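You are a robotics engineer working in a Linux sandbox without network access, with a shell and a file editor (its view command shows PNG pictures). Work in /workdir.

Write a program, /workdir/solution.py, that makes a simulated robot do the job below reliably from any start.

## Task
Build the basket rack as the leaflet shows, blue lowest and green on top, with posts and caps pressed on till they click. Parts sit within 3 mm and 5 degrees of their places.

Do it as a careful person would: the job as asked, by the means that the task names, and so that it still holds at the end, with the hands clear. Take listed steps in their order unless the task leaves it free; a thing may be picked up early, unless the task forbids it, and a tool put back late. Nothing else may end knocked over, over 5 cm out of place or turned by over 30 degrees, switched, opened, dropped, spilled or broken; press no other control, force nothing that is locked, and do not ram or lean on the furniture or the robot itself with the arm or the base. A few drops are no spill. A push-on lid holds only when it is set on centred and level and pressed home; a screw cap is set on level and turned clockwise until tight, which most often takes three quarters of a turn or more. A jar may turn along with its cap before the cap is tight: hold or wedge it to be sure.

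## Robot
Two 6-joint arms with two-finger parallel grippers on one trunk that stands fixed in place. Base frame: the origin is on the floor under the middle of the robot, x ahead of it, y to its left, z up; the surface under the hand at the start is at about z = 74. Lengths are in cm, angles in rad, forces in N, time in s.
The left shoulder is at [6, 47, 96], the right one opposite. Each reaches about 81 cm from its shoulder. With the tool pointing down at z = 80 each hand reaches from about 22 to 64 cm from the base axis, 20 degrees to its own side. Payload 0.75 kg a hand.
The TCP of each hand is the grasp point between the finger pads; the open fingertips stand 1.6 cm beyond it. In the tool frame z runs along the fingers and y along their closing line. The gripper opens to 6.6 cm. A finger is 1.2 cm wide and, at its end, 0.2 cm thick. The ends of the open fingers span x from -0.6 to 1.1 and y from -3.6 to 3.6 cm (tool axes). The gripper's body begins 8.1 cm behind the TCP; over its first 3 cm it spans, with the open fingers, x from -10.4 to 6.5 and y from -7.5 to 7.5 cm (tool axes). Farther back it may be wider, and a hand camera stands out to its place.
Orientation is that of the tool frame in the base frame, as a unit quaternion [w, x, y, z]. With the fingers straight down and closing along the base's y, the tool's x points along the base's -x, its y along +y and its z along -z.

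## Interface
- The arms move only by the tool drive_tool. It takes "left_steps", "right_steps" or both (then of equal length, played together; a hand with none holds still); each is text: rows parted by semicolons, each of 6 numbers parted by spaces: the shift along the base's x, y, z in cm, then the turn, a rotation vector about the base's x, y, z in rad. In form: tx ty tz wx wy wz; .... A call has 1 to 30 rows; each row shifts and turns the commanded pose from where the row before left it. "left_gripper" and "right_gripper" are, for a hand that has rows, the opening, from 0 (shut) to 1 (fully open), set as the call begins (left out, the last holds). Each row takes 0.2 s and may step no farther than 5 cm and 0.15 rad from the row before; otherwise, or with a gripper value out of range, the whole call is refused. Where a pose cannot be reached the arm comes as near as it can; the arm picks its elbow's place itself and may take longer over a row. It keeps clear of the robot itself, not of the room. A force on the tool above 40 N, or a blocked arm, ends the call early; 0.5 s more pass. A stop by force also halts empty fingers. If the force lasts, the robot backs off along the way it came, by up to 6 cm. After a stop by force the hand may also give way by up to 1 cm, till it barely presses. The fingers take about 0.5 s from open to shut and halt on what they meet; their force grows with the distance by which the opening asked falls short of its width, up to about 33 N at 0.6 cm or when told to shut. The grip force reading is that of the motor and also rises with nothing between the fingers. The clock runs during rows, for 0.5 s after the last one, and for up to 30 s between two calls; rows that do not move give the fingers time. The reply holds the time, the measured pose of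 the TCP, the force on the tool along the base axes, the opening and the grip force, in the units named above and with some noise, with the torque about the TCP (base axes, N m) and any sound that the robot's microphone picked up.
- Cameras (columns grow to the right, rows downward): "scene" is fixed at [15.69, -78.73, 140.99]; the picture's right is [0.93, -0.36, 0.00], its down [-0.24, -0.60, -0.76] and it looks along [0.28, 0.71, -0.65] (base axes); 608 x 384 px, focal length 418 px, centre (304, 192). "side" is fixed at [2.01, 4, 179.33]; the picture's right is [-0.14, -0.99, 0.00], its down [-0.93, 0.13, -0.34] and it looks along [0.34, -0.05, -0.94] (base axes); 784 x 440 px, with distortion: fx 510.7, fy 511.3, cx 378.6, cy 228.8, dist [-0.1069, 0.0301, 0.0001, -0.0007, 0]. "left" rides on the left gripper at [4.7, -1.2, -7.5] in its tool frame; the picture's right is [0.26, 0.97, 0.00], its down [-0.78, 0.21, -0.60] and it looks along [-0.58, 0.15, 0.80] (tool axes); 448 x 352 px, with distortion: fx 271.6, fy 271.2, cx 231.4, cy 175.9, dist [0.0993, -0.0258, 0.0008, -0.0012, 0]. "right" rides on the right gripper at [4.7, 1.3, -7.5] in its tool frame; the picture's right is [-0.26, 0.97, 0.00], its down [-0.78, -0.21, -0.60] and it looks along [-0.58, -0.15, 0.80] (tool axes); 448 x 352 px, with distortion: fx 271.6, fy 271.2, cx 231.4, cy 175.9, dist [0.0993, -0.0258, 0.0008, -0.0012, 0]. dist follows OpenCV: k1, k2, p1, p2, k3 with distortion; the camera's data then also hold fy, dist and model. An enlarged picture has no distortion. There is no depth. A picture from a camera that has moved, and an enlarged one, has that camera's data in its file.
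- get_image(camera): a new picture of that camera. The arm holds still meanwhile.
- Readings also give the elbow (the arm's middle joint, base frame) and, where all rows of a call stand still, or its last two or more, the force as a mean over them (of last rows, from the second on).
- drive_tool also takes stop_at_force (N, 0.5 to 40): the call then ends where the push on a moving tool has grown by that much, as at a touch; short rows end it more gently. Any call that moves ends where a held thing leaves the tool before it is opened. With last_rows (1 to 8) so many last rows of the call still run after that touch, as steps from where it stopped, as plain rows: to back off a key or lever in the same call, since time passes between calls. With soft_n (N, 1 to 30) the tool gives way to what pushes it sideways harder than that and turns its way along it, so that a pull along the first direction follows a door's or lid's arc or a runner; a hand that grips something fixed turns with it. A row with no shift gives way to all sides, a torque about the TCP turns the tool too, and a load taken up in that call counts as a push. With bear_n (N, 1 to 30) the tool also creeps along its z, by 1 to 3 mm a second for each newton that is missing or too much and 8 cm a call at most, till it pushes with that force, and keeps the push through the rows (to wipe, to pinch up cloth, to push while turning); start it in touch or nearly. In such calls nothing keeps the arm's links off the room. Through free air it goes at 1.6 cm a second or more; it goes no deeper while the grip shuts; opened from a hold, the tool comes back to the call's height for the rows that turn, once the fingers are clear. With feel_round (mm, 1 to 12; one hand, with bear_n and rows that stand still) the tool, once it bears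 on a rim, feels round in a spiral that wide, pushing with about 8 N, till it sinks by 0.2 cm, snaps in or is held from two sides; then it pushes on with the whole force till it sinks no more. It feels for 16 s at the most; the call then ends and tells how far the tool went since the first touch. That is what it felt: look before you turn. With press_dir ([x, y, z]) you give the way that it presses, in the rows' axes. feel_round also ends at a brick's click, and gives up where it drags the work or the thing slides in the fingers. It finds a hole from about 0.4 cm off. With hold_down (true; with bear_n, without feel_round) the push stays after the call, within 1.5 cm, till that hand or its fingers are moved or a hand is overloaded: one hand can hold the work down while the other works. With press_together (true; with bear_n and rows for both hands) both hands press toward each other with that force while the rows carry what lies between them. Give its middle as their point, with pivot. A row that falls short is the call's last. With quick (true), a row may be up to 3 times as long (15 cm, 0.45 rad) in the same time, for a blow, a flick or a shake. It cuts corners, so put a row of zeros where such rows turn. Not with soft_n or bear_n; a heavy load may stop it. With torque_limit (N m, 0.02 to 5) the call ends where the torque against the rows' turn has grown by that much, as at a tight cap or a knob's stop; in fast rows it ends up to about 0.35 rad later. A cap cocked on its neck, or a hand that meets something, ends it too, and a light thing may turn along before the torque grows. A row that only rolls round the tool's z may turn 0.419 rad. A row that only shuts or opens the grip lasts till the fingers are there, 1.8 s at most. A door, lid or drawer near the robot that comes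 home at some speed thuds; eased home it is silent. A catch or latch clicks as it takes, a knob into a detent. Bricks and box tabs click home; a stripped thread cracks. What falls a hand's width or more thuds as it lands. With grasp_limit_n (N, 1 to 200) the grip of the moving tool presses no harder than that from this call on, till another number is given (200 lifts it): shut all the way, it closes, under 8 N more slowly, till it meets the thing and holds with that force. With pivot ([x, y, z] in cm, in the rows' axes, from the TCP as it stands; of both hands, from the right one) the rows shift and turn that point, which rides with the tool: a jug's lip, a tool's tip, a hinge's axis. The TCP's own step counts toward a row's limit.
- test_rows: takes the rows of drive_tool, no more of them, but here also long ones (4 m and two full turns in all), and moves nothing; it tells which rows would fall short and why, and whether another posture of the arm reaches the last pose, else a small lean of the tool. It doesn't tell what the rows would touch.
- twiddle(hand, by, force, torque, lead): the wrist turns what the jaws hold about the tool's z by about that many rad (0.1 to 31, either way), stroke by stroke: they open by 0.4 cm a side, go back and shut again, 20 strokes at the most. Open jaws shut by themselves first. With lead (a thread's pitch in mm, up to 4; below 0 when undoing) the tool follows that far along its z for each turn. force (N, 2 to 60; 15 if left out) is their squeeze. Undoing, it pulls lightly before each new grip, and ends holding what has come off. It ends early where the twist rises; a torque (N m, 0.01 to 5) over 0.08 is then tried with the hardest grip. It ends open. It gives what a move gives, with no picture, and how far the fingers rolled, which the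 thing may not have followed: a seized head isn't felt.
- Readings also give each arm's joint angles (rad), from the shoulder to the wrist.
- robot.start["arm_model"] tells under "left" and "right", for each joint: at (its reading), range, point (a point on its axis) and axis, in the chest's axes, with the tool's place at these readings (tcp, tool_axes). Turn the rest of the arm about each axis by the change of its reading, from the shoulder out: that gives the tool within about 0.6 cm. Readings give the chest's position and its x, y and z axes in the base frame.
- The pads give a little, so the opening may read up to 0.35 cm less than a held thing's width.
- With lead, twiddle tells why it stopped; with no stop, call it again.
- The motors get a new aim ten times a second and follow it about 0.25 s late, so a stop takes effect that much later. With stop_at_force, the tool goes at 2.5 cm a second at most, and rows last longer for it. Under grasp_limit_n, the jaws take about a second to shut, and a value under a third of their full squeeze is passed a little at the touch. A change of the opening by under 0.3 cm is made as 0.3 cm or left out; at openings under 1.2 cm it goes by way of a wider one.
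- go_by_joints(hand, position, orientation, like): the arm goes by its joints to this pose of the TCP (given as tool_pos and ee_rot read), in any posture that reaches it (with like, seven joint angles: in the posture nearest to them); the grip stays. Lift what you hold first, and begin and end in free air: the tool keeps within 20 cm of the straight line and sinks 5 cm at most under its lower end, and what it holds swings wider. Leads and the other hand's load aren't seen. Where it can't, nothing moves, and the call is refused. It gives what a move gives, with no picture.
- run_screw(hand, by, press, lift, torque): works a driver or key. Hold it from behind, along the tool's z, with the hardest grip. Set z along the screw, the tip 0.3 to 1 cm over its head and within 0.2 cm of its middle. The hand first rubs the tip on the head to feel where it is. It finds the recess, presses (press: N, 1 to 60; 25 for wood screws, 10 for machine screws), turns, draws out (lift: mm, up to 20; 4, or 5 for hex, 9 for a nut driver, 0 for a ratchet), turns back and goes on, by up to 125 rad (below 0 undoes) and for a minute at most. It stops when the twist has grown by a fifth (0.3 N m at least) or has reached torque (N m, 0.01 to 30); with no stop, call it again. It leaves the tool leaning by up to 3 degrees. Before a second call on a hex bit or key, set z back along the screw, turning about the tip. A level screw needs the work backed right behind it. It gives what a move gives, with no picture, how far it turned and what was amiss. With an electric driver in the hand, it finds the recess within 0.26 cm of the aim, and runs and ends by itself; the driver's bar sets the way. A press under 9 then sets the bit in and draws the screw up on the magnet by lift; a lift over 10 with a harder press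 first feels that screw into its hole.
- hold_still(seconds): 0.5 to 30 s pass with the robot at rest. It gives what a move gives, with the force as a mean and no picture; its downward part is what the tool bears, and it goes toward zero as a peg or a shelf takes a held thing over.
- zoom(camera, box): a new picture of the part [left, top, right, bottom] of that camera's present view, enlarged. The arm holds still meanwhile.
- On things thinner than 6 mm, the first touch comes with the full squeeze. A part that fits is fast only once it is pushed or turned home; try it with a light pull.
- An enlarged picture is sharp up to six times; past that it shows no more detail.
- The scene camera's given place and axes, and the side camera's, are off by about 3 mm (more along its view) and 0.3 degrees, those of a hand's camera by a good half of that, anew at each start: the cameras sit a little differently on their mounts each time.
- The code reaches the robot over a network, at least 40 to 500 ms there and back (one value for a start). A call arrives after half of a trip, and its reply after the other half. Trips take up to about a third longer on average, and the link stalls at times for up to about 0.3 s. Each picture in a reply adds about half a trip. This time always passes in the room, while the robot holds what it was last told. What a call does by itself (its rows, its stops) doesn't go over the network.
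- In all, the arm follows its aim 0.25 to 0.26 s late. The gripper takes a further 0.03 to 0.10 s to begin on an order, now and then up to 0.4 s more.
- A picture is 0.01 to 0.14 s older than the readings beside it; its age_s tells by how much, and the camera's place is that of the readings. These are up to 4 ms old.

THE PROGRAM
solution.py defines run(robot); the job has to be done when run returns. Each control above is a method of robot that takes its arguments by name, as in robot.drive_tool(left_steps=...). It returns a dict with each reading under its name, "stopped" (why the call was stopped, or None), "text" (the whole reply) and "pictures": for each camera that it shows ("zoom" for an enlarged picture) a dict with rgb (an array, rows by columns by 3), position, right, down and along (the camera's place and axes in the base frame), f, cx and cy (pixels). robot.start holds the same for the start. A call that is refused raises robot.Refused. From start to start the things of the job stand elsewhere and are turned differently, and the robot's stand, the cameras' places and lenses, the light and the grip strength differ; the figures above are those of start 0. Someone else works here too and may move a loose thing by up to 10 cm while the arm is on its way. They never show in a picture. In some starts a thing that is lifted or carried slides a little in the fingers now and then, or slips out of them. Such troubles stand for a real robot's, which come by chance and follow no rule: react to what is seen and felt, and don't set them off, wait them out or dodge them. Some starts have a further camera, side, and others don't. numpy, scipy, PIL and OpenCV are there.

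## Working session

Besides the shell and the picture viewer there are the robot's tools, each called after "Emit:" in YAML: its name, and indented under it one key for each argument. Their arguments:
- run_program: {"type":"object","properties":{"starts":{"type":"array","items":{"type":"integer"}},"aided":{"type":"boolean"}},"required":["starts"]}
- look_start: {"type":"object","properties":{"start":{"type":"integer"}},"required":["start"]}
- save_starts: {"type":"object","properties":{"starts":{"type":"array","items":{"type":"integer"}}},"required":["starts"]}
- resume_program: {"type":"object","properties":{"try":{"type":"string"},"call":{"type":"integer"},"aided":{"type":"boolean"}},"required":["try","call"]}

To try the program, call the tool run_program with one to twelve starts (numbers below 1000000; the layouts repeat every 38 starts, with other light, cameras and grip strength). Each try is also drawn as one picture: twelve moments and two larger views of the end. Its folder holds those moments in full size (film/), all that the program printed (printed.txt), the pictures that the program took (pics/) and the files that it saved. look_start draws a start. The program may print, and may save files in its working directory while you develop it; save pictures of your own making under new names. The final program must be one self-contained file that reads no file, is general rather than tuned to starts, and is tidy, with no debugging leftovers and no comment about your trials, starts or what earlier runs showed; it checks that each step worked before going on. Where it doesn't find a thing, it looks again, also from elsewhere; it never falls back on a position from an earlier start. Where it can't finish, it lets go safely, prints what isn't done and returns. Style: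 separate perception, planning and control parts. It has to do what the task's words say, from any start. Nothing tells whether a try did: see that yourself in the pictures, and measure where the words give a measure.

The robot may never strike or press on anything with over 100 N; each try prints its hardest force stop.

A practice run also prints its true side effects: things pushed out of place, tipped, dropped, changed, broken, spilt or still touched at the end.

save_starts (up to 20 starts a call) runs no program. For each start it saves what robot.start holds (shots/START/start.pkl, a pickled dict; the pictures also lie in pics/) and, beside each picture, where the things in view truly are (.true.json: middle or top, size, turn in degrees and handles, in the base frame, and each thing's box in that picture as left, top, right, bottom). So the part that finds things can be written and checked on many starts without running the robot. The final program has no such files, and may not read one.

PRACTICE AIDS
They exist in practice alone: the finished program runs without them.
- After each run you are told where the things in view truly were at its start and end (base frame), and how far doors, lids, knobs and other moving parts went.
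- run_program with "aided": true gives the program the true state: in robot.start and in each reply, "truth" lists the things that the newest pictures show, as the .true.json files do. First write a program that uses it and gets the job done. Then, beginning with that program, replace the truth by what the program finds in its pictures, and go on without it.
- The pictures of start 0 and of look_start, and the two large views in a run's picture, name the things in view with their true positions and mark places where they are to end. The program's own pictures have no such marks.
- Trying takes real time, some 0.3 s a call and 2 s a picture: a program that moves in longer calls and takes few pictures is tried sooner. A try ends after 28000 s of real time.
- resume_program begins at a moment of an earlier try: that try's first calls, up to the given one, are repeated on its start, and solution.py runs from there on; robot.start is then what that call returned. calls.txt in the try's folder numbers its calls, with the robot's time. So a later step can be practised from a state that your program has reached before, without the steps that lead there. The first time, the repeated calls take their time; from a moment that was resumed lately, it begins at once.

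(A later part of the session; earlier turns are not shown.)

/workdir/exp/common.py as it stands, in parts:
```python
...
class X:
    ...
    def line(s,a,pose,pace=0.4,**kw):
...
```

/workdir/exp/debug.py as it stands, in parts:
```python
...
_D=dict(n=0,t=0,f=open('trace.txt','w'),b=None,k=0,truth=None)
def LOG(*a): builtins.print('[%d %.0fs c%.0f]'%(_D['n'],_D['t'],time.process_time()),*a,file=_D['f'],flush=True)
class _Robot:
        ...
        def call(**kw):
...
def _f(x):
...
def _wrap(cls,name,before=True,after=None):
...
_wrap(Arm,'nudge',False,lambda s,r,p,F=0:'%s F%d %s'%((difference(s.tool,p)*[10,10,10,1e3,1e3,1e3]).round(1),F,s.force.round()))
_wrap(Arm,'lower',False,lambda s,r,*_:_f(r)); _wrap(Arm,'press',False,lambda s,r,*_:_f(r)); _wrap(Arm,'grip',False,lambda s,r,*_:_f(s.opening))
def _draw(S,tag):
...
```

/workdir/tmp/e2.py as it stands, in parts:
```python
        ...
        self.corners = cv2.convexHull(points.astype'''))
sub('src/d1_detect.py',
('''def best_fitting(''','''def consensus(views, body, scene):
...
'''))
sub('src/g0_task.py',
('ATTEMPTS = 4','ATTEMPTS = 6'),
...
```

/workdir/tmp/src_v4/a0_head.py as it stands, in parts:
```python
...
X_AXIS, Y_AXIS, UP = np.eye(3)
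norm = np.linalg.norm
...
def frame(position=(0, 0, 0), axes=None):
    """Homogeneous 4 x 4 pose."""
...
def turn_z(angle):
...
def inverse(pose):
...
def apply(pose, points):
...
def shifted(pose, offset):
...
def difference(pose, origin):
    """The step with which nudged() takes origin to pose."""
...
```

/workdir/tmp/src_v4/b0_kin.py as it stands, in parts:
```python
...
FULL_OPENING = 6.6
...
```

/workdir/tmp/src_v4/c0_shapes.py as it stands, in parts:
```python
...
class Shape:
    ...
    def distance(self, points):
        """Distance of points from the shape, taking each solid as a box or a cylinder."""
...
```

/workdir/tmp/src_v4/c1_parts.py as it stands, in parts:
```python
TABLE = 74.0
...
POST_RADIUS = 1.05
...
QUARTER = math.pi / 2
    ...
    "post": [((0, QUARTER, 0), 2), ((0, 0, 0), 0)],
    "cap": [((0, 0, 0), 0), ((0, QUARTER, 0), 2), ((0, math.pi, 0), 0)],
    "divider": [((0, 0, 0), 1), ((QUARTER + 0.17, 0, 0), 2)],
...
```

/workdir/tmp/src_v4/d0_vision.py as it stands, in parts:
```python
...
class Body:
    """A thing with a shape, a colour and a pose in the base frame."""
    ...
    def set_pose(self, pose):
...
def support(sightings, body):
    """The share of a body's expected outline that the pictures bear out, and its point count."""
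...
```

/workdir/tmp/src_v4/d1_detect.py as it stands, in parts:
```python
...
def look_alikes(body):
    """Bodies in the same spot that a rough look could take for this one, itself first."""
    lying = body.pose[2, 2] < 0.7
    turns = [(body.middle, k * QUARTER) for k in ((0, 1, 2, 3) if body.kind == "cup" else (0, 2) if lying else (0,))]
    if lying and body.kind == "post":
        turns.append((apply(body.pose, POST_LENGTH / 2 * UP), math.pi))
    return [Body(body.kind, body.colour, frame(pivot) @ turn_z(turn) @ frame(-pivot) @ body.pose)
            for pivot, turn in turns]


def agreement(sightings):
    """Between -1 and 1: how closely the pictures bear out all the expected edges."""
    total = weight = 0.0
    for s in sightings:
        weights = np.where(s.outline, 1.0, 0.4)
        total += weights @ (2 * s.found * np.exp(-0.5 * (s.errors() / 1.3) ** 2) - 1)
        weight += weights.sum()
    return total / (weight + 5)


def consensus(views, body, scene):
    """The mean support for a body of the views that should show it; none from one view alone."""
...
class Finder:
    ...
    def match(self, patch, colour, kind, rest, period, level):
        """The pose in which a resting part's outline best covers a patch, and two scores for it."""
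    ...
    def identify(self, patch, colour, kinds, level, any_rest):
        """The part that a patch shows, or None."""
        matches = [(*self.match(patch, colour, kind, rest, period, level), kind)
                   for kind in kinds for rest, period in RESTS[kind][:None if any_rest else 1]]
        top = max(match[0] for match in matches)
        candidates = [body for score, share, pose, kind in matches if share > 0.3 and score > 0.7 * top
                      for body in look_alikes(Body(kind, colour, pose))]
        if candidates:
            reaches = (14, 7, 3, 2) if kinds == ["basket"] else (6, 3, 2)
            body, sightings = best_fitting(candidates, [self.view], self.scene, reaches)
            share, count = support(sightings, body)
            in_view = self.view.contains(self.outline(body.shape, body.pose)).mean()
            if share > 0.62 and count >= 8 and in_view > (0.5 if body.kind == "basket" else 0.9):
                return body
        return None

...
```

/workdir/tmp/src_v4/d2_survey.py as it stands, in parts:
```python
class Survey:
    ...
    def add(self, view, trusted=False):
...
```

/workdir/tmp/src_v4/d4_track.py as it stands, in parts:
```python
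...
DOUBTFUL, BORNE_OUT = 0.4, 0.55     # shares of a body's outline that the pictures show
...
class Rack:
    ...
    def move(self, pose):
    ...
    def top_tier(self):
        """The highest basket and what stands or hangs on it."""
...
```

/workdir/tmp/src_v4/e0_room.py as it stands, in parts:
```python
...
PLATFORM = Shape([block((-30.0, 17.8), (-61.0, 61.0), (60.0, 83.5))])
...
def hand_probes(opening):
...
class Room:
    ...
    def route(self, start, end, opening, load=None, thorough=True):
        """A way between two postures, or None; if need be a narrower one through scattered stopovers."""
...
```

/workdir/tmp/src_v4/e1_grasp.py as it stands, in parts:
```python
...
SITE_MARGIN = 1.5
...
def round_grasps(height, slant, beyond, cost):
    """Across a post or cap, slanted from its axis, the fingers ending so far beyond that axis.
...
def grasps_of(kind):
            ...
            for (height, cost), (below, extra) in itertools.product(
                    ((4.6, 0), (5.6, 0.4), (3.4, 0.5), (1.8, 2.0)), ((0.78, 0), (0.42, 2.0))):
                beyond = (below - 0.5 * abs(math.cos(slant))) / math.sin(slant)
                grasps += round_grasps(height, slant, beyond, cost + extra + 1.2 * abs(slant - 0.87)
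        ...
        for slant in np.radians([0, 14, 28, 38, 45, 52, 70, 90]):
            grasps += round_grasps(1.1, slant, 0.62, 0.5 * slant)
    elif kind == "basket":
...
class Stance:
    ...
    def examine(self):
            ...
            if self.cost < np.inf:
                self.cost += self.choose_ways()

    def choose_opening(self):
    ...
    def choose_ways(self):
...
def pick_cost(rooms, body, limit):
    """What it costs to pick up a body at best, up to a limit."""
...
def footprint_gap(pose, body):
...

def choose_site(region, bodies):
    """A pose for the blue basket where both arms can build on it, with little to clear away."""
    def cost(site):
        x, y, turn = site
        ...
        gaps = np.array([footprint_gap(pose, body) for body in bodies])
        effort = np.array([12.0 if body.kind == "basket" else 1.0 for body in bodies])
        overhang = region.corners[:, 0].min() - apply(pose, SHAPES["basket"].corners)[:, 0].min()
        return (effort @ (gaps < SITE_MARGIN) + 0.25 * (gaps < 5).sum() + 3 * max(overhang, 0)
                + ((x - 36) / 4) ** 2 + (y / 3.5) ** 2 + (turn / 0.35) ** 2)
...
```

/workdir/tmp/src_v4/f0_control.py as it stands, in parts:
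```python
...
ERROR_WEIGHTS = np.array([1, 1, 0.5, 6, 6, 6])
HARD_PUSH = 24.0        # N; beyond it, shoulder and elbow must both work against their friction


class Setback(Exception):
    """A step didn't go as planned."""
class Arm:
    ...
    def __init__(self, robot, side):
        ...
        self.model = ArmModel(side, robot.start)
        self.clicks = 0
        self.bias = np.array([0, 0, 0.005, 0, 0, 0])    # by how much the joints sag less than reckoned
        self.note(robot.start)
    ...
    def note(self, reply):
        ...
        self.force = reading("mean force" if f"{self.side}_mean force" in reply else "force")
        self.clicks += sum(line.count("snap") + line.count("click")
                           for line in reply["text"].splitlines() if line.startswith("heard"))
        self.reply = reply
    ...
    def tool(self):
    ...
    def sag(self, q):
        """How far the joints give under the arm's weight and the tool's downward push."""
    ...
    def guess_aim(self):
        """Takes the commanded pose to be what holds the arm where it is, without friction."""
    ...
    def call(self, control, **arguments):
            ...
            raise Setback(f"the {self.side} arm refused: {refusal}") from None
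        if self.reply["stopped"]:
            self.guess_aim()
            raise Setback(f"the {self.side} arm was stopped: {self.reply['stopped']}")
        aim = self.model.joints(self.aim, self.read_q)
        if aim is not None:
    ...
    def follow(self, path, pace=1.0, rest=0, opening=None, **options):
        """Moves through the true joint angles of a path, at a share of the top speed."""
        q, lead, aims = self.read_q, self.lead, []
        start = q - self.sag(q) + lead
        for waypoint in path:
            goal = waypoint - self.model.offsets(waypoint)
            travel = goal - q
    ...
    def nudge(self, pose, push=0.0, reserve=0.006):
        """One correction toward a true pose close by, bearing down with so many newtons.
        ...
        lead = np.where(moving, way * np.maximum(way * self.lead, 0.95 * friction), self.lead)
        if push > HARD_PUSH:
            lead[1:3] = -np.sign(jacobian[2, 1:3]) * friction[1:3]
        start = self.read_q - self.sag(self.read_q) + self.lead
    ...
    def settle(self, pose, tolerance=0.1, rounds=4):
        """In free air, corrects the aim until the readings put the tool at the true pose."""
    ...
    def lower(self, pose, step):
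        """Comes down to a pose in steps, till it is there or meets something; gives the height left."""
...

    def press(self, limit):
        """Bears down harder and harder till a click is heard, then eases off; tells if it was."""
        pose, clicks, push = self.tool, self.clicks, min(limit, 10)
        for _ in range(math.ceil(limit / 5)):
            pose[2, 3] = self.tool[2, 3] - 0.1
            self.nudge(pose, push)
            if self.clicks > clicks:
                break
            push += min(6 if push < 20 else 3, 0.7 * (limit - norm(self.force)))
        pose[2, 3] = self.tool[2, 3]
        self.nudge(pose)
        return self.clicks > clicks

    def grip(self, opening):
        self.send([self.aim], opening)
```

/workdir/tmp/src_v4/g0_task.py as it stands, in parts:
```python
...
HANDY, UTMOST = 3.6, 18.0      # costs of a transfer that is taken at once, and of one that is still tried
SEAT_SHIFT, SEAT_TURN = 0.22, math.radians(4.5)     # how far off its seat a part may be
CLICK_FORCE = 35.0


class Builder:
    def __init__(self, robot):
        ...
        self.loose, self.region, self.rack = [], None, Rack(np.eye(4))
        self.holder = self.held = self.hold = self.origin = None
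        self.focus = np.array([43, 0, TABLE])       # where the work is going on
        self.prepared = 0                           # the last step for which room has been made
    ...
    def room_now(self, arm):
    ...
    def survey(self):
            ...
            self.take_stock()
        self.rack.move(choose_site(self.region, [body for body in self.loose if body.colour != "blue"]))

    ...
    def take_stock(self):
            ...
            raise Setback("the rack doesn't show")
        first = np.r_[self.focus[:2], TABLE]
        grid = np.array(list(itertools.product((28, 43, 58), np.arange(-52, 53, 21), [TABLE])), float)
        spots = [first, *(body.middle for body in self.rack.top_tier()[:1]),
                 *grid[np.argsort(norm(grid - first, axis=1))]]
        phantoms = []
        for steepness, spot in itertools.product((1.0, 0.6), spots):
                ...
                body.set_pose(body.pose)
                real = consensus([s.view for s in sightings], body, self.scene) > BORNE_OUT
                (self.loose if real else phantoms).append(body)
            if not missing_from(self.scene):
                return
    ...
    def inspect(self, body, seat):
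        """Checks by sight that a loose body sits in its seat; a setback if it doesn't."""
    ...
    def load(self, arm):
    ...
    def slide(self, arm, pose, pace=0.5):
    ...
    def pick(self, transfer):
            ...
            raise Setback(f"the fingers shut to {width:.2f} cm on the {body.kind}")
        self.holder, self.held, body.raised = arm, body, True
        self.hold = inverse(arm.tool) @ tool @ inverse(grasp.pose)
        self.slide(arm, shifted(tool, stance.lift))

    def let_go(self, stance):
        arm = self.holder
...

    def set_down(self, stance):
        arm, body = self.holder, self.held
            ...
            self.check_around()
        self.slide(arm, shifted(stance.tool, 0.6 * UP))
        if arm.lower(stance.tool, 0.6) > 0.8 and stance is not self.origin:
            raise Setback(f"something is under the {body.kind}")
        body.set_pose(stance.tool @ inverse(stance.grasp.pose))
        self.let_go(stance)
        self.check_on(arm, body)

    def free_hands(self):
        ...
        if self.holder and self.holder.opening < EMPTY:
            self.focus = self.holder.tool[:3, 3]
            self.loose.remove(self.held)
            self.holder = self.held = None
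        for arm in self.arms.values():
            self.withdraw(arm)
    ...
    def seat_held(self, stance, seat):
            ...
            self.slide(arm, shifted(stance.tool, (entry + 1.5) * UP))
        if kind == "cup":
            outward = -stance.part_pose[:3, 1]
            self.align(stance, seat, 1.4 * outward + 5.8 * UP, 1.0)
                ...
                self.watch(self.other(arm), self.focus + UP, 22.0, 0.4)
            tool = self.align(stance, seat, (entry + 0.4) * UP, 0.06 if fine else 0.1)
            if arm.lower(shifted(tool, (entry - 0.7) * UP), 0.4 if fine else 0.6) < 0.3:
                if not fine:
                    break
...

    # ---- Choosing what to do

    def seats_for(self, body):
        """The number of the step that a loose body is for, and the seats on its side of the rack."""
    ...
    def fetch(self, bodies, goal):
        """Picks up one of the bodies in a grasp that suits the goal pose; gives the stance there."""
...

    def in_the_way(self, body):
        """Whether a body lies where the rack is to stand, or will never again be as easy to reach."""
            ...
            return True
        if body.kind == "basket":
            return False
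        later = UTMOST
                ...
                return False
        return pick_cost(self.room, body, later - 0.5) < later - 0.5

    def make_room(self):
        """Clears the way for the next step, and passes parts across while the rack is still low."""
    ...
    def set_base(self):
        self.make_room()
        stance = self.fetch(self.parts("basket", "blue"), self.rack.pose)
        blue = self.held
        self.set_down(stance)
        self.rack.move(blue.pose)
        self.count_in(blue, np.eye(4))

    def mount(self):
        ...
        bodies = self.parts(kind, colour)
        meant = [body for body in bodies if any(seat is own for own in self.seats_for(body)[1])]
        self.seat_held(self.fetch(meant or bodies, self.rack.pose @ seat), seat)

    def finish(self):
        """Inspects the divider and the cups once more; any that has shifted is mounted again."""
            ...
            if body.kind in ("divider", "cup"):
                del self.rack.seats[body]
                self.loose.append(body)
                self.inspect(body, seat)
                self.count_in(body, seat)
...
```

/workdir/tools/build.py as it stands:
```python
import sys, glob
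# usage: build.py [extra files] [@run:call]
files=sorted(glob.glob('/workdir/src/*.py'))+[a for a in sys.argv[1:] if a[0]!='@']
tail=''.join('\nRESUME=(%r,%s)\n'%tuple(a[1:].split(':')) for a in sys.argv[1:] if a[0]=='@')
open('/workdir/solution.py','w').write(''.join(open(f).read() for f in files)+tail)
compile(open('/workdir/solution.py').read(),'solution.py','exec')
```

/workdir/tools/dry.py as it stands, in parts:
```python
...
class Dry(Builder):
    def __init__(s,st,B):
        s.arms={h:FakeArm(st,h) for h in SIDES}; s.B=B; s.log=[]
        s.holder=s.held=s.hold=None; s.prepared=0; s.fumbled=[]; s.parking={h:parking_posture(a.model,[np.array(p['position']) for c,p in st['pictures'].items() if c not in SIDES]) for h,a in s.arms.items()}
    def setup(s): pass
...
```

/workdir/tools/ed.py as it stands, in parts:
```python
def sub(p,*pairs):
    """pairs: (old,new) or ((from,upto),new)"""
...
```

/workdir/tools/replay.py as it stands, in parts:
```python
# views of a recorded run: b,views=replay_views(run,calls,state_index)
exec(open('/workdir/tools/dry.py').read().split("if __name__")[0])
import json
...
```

```bash
cd /workdir && cat > tmp/e1.py <<'E'
import sys; sys.path.insert(0,'tools')
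from ed import sub
sub('src/c1_parts.py',('''    "cap": [((0, 0, 0), 0), ((0, QUARTER, 0), 2), ((0, math.pi, 0), 0)],''','''    "cap": [((0, 0, 0), 0), ((0, QUARTER, 0), 2)],'''))
sub('src/d1_detect.py',
(('''    return [Body(body.kind, body.colour, frame(pivot) @ turn_z(turn)''','''def agreement'''),'''    poses = [frame(pivot) @ turn_z(turn) @ frame(-pivot) @ body.pose for pivot, turn in turns]
    if lying and body.kind == "cap":
        poses.append(frame(body.middle - POST_RADIUS * UP))
    return [Body(body.kind, body.colour, pose) for pose in poses]


'''),
('''        top = max(match[0] for match in matches)
        candidates = [body for score, share, pose, kind in matches if share > 0.3 and score > 0.7 * top
''','''        least = max(match[0] for match in matches) * (0.4 if any_rest else 0.7)
        candidates = [body for score, share, pose, kind in matches if share > 0.3 and score > least
'''))
sub('src/f0_control.py',
('''HARD_PUSH = 24.0        # N; beyond it, shoulder and elbow must both work against their friction
''',''),
('''        self.clicks = 0
''','''        self.clicks = 0                                 # parts heard clicking home, less those heard coming off
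'''),
('''sum(line.count("snap") + line.count("click")
''','''sum(line.count("snap") + line.count("click") - line.count("pop")
'''),
('''        if self.reply["stopped"]:
            self.guess_aim()
            raise Setback(f"the {self.side} arm was stopped: {self.reply['stopped']}")
''','''        if self.reply["stopped"] or "out of reach" in self.reply["text"]:
            self.guess_aim()
            raise Setback(f"the {self.side} arm was stopped: {self.reply['stopped'] or 'out of reach'}")
'''),
('''        start = q - self.sag(q) + lead
''','''        start = q - self.sag(q) + lead
        self.push = 0.0
'''),
('''        if push > HARD_PUSH:
''','''        if push:
'''),
(('''    def press(self, limit):''','''    def grip'''),'''    def press(self, limit):
        """Bears down harder and harder till a click is heard or the force is at the limit, then eases off."""
        pose, clicks, push = self.tool, self.clicks, min(limit, 6)
        for _ in range(math.ceil(limit / 4)):
            pose[2, 3] = self.tool[2, 3] - 0.1
            self.nudge(pose, push)
            if self.clicks > clicks:
                break
            push = max(push + min(4, 0.7 * (limit - norm(self.force))), 1)
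        self.nudge(self.tool, 0.5, reserve=0)

'''))
sub('src/e1_grasp.py',
('round_grasps(1.1, slant, 0.62','round_grasps(1.25, slant, 0.62'),
('''                self.cost += self.choose_ways()
''','''                hand = apply(self.tool, hand_probes(FULL_OPENING)[:, :3])
                self.cost += self.choose_ways() + 0.5 * max(4 - PLATFORM.distance(hand).min(), 0)
'''),
('''def choose_site(region, bodies):
    """A pose for the blue basket where both arms can build on it, with little to clear away."""
''','''def choose_site(region, bodies, stuck=()):
    """A pose for the blue basket where both arms can build on it, with little to clear away.

    Bodies that are stuck can't be cleared away.
    """
    bodies = [body for body in bodies if body.colour != "blue"]
    effort = np.array([12.0 if body.kind == "basket" or body in stuck else 1.0 for body in bodies])
    margins = np.array([5.0 if body in stuck else SITE_MARGIN for body in bodies])

'''),
('''        effort = np.array([12.0 if body.kind == "basket" else 1.0 for body in bodies])
''',''),
('effort @ (gaps < SITE_MARGIN)','effort @ (gaps < margins)'))
sub('src/g0_task.py',
('choose_site(self.region, [body for body in self.loose if body.colour != "blue"])','choose_site(self.region, self.loose)'),
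('''        self.holder = self.held = self.hold = self.origin = None
''','''        self.holder = self.held = self.hold = None  # an arm, the part in it, and that part's pose in its tool frame
        self.origin = self.resting = None           # the stance in which it was taken, and where it last had support
'''),
('''        first = np.r_[self.focus[:2], TABLE]
''',''),
('''        spots = [first, *(body.middle for body in self.rack.top_tier()[:1]),
                 *grid[np.argsort(norm(grid - first, axis=1))]]
''','''        spots = [self.focus, *(body.middle for body in self.rack.top_tier()[:1]),
                 *grid[np.argsort(norm(grid - self.focus, axis=1))]]
'''),
('''                real = consensus([s.view for s in sightings], body, self.scene) > BORNE_OUT
                (self.loose if real else phantoms).append(body)
''','''                if consensus([s.view for s in sightings], body, self.scene) > BORNE_OUT:
                    self.loose.append(body)
                    self.prepared = 0
                else:
                    phantoms.append(body)
'''),
('''        self.holder, self.held, body.raised = arm, body, True
''','''        self.holder, self.held, self.resting, body.raised = arm, body, body.pose, True
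'''),
('''        self.slide(arm, shifted(stance.tool, 0.6 * UP))
''','''        self.resting = stance.tool @ inverse(stance.grasp.pose)
        self.slide(arm, shifted(stance.tool, 0.6 * UP))
'''),
('''        body.set_pose(stance.tool @ inverse(stance.grasp.pose))
        self.let_go(stance)
''','''        self.let_go(stance)
'''),
(('''    def let_go(self, stance):''','''    def set_down'''),'''    def part_with(self):
        """Takes the held part to have stayed where it last had support."""
        self.held.set_pose(self.resting)
        self.focus, self.held.raised = self.held.middle, False
        self.holder = self.held = None

    def let_go(self, stance):
        arm = self.holder
        arm.grip(stance.opening)
        self.part_with()
        self.slide(arm, shifted(arm.tool, stance.way))

'''),
('''            self.focus = self.holder.tool[:3, 3]
            self.loose.remove(self.held)
            self.holder = self.held = None
''','''            self.part_with()
'''),
(('''        if kind == "cup":
            arm.lower(shifted(tool, 0.3''','''    # ---- Choosing'''),'''        self.resting = self.rack.pose @ seat
        if clicks:
            self.click_home(stance, seat, tool, heard)
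            return
        if kind == "cup":
            arm.lower(shifted(tool, 0.3 * UP), 0.8)
            arm.settle(shifted(tool, 0.25 * UP), 0.08, 2)
        arm.lower(tool, 0.8)
        if kind != "cup":
            arm.press(SEATING_FORCE)
        self.let_go(stance)
        self.inspect(body, seat)
        self.count_in(body, seat)

    def click_home(self, stance, seat, tool, heard):
        """Presses the held part on. Once it has clicked it is let go, whatever else happens."""
        arm, body = self.holder, self.held
        try:
            arm.lower(tool, 0.8)
            for _ in range(2):
                if arm.clicks <= heard:
                    arm.press(CLICK_FORCE)
        finally:
            if arm.clicks > heard:
                self.count_in(body, seat)
                self.let_go(stance)
        if arm.clicks <= heard:
            if body in self.rack.seats:
                self.count_out(body)
            raise Setback(f"the {body.kind} hasn't clicked home")

    def count_in(self, body, seat):
        self.loose.remove(body)
        self.rack.add(body, seat)

    def count_out(self, body):
        del self.rack.seats[body]
        self.loose.append(body)

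'''),
('''CLICK_FORCE = 35.0
''','''SEATING_FORCE, CLICK_FORCE = 3.0, 36.0
'''),
(('''    def in_the_way(self''','''        if body.kind == "basket":
            return False'''),'''    def on_site(self, body):
        """Whether a body lies where the blue basket is yet to be set."""
        return (not self.rack.seats and body.colour != "blue"
                and footprint_gap(self.rack.pose, body) < SITE_MARGIN - 0.3)

    def in_the_way(self, body):
        """Whether a body lies on the site, or will never again be as easy to reach."""
        stage = self.rack.stage()
        if self.on_site(body):
            return True
'''),
('''        return pick_cost(self.room, body, later - 0.5) < later - 0.5''','''        return later >= UTMOST or pick_cost(self.room, body, later - 0.5) < later - 0.5'''),
('''        self.make_room()
        stance = self.fetch(''','''        self.make_room()
        if stuck := list(filter(self.on_site, self.loose)):
            self.focus = stuck[0].middle
            self.rack.move(choose_site(self.region, self.loose, stuck))
            raise Setback(f"a {stuck[0].kind} can't be taken off the site")
        stance = self.fetch('''),
('''        meant = [body for body in bodies if any(seat is own for own in self.seats_for(body)[1])]
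        self.seat_held(self.fetch(meant or bodies, self.rack.pose @ seat), seat)
''','''        meant = [body for body in bodies if any(seat is own for own in self.seats_for(body)[1])]
        there = [body for body in bodies if norm(difference(body.pose, self.rack.pose @ seat)[:3]) < 2]
        self.seat_held(self.fetch(there or meant or bodies, self.rack.pose @ seat), seat)
'''),
('''                del self.rack.seats[body]
                self.loose.append(body)
                self.inspect''','''                self.count_out(body)
                self.inspect'''))
E
python tmp/e1.py && sed -n 255,345p src/g0_task.py
```

```text
        if not max(grasp.width - 0.4, EMPTY) < width < grasp.width + 0.1 + 2 * abs(grasp.skew):
            arm.grip(stance.opening)
            raise Setback(f"the fingers shut to {width:.2f} cm on the {body.kind}")
        self.holder, self.held, self.resting, body.raised = arm, body, body.pose, True
        self.hold = inverse(arm.tool) @ tool @ inverse(grasp.pose)
        self.slide(arm, shifted(tool, stance.lift))

    def part_with(self):
        """Takes the held part to have stayed where it last had support."""
        self.held.set_pose(self.resting)
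        self.focus, self.held.raised = self.held.middle, False
        self.holder = self.held = None

    def let_go(self, stance):
        arm = self.holder
        arm.grip(stance.opening)
        self.part_with()
        self.slide(arm, shifted(arm.tool, stance.way))

    def set_down(self, stance):
        arm, body = self.holder, self.held
        self.travel(arm, stance.room.posture(shifted(stance.tool, stance.lift)))
        self.focus = stance.tool[:3, 3]
        if stance is not self.origin:
            body.set_pose(arm.tool @ self.hold)
            self.check_around()
        self.resting = stance.tool @ inverse(stance.grasp.pose)
        self.slide(arm, shifted(stance.tool, 0.6 * UP))
        if arm.lower(stance.tool, 0.6) > 0.8 and stance is not self.origin:
            raise Setback(f"something is under the {body.kind}")
        self.let_go(stance)
        self.check_on(arm, body)

    def free_hands(self):
        """Brings the arms into free air, and puts a held part back where it was taken from."""
        for arm in self.arms.values():
            arm.call("hold_still", seconds=1.0)
        if self.holder and self.holder.opening < EMPTY:
            self.part_with()
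        for arm in self.arms.values():
            self.withdraw(arm)
            arm.reset_aim()
        if self.holder:
            focus = self.focus
            self.set_down(self.origin)
            self.focus = focus

    # ---- Seating a part

    def seated_tool(self, stance, seat):
        """The tool pose that puts the held part on its seat, nearest to the planned one."""
        kind = self.held.kind
        pose = self.rack.pose @ seat
        if kind in ("post", "cap"):
            turn = inverse(pose) @ stance.tool @ self.hold
            pose = pose @ turn_z(math.atan2(turn[1, 0] - turn[0, 1], turn[0, 0] + turn[1, 1]))
        elif pose[:3, 0] @ stance.part_pose[:3, 0] < 0:
            pose = pose @ turn_z(math.pi)
        tool = pose @ inverse(self.hold)
        if norm(difference(tool, stance.tool) * ERROR_WEIGHTS) > 4:
            raise Setback(f"the {kind} or the rack has shifted too far")
        return tool

    def align(self, stance, seat, offset, tolerance):
        """Brings the held part to an offset from its seat, by sight; gives the seated tool pose."""
        arm = self.holder
        for _ in range(4):
            self.measure_held((self.rack.pose @ seat)[:3, 3])
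            tool = self.seated_tool(stance, seat)
            error = norm(difference(shifted(tool, offset), arm.tool) * ERROR_WEIGHTS)
            if error > 0.5:
                self.slide(arm, shifted(tool, offset + 0.2 * UP), 0.3)
            arm.settle(shifted(tool, offset), tolerance)
            if error < 2.5 * tolerance:
                break
        return tool

    def seat_held(self, stance, seat):
        arm, body = self.holder, self.held
        kind, entry = body.kind, ENTRY[body.kind]
        clicks, fine = kind in ("post", "cap"), kind in ("divider", "cup")
        self.focus = stance.part_pose[:3, 3]
        self.travel(arm, stance.room.posture(shifted(stance.tool, stance.lift)))
        if kind != "post" or stance.tool[2, 0] < -0.3:      # else the hand's own camera sees enough
            self.watch(self.other(arm), self.focus + 3 * UP, 28.0, 0.6)
        if not fine:
            self.slide(arm, shifted(stance.tool, (entry + 1.5) * UP))
        if kind == "cup":
            outward = -stance.part_pose[:3, 1]
            self.align(stance, seat, 1.4 * outward + 5.8 * UP, 1.0)
            self.align(stance, seat, 0.7 * outward + (entry + 0.6) * UP, 0.2)
```

```bash
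cd /workdir && cat > tmp/e2.py <<'E'
import sys; sys.path.insert(0,'tools')
from ed import sub
sub('src/g0_task.py',
('''        self.resting = self.rack.pose @ seat
        if clicks:
''','''        if clicks:
'''),
('''0.06 if fine else 0.1)
''','''0.06 if fine else 0.1)
            self.resting = self.rack.pose @ seat
'''))
sub('tools/dry.py',("s.holder=s.held=s.hold=None;","s.holder=s.held=s.hold=s.origin=s.resting=None;"))
sub('exp/debug.py',("_wrap(Arm,'press',False,lambda s,r,*_:_f(r))","_wrap(Arm,'press',False,lambda s,r,*_:'clicks %d'%s.clicks)"))
E
python tmp/e2.py && (python tools/dry.py 0 1 2 3 4 5 6 7 8 9 > tmp/d1.txt & python tools/dry.py 10 11 12 13 14 15 16 17 18 19 > tmp/d2.txt; wait; cat tmp/d1.txt tmp/d2.txt | cut -c1-420)
```

```text
0 ok 11s cpu, 296s travel site(36,3); 0A divider(33,8)>48,47; 0A post(38,1)>38,28; 1A post(29,-13)>52,-48; 1G cup(33,22)>39,41
1 ok 18s cpu, 292s travel site(38,0); 0A divider(31,11)>44,-30; 0A cap(37,-10)>44,-37; 1G cap(29,-9)>44,-43; 2A post(35,-18)>48,-48; post(24,27) l 5.4(2.0+0.0); 3G post(24,27)>40,24; 5G cap(24,-17)>44,-22
2 ok 10s cpu, 277s travel site(34,-6); 0A divider(32,-12)>45,-31; 0A post(42,-13)>50,-38; 0A post(38,6)>46,34
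3 ok 11s cpu, 315s travel site(36,2); 0A divider(34,-0)>48,-42; 0A post(34,11)>40,29; 0A cap(41,4)>44,-24
4 ok 11s cpu, 308s travel site(34,2); 0A divider(34,12)>48,41; 0A post(44,10)>38,32; 0A post(31,3)>40,47; 0A post(37,-7)>50,-24; 0A cap(41,0)>50,47
5 ok 12s cpu, 289s travel site(34,0); 0A divider(33,7)>44,-38; 0A cup(30,-11)>36,-32; post(68,22) l 5.4(2.7+0.1); 3G post(68,22)>45,31; 3G post(60,-23)>46,-26
6 ok 12s cpu, 307s travel site(36,-2); 0A post(39,1)>48,42; 0A post(39,-14)>38,-24; 0A post(30,-12)>40,-48; 0A cap(42,-8)>50,-37; divider(67,-8) r 8.4(1.2+0.8); 4A divider(67,-8)>48,-43
7 ok 15s cpu, 281s travel site(36,0); 0A post(35,13)>48,44; 0A post(27,4)>46,-36; divider(23,-10) r 4.1(4.1+0.0); 1A divider(23,-10)>48,-43; 1G post(53,11)>48,44
8 ok 13s cpu, 283s travel site(38,2); 0A divider(39,6)>45,-30; 0A cap(43,0)>48,-20; 2A post(33,15)>44,28
9 ok 30s cpu, 309s travel site(38,2); post(23,-8) r 5.8(2.9+0.1); 1A post(23,-8)>38,-34; 1G post(38,17)>32,29; post(24,31) l 5.2(2.3+0.0); 3G post(24,31)>42,26; 6G divider(25,17)>40,24
10 ok 22s cpu, 293s travel site(36,-2); 0A divider(42,1)>34,-26; 0A cup(34,-3)>33,-19; 0A post(39,-15)>42,32; 0A cap(31,7)>42,22; 1A post(45,11)>56,42; 3G post(52,12)>45,30; post(65,-19) r 5.6(2.7+0.0); 3G post(65,-19)>52,-22
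11 ok 12s cpu, 297s travel site(36,-3); 0A cup(31,-3)>45,-32; 0A post(40,2)>48,-40; 0A cap(42,-5)>45,-25; 0A cap(44,8)>48,44; 1A divider(37,10)>56,44
12 ok 11s cpu, 302s travel site(36,0); 0A divider(31,2)>45,-36; 0A cup(41,-5)>51,-46; 0A cap(42,9)>46,24; 1A post(36,16)>37,20; post(55,-4) r 5.2(2.3+0.1); 1A post(55,-4)>40,-44
13 ok 18s cpu, 305s travel site(38,0); 0A post(30,-12)>45,-31; 0A post(35,12)>48,42; 0A post(35,-1)>45,-52; 2A divider(23,-2)>48,42; 3G post(56,-20)>45,-31
14 ok 17s cpu, 303s travel site(38,0); 0A post(38,-5)>44,-30; 0A post(31,4)>45,30; 0A post(36,13)>38,42; 0A post(45,-3)>46,-38; post(62,-4) r 6.7(1.1+0.1); 2A post(62,-4)>48,-37
15 ok 11s cpu, 268s travel site(36,0); 0A divider(35,-9)>44,-28; 0A post(36,-1)>48,44; 0A cap(28,2)>40,32
16 ok 18s cpu, 248s travel site(36,3); 0A divider(30,-1)>45,-36; 0A post(38,-3)>39,-25; post(60,14) l 4.6(1.9+0.1); 3G post(60,14)>44,28
17 ok 21s cpu, 314s travel site(40,0); 0A cap(35,7)>40,28; 1A post(30,-11)>48,-40; 1G cap(28,-2)>46,40; 3G post(26,-18)>46,-40; post(30,27) l 4.5(0.6+0.0); 3G post(30,27)>45,32; 6G divider(27,9)>42,24
18 ok 14s cpu, 280s travel site(36,-2); 0A cup(30,8)>38,44; 0A cap(39,-12)>48,-37; 0A cap(37,4)>34,-25; 1A post(32,16)>36,18; post(65,-10) r 9.8(1.6+0.0); 3G post(65,-10)>48,-43
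19 ok 13s cpu, 275s travel site(38,0); 0A post(35,-6)>48,-43; 0A cap(31,7)>44,28; 6G divider(30,-12)>40,-24
```

```bash
cd /workdir && cat > exp/trouble.py <<'E'

# ---- injected drops, to practise recovery
_T=dict(picks=0,plan=None,mode=None)
def _drop(s):
    a=s.holder; _T['mode']=None; s.held.set_pose(a.tool@s.hold); LOG('PRINT INJECT drop',_f(s.held))
    a.grip(min(a.opening+1.2,6.6)); a.call('hold_still',seconds=0.5); a.grip(0.0); a.guess_aim(); raise Setback('injected')
_pick0=Builder.pick
def _pick1(s,t):
    if _T['plan'] is None:
        g=np.random.default_rng(int(abs(np.sum(_D['start']['pictures']['scene']['position']))*100))
        _T['plan']={int(k):g.choice(['low','low','mid','hover']) for k in g.choice(np.arange(1,23),3,replace=False)}; LOG('PLAN',_T['plan'])
    _pick0(s,t); _T['picks']+=1; _T['mode']=_T['plan'].get(_T['picks'])
    if _T['mode']=='low': _drop(s)
Builder.pick=_pick1
_travel0=Builder.travel
def _travel1(s,arm,q,opening=None):
    if arm is s.holder and _T['mode']=='mid' and q is not None:
        r=s.room_now(arm).route(arm.q,q,arm.opening,s.load(arm))
        if r: arm.follow([arm.q+(r[0]-arm.q)*0.4]); _drop(s)
    _travel0(s,arm,q,opening)
    if arm is s.holder and _T['mode']=='hover': _drop(s)
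Builder.travel=_travel1
E
python tools/build.py exp/debug.py exp/trouble.py && python tools/smoke.py && cp -r src tmp/src_v5
```

```text
[4 0s c0] PRINT Setback: the right arm refused: stub
undefined: set()
```

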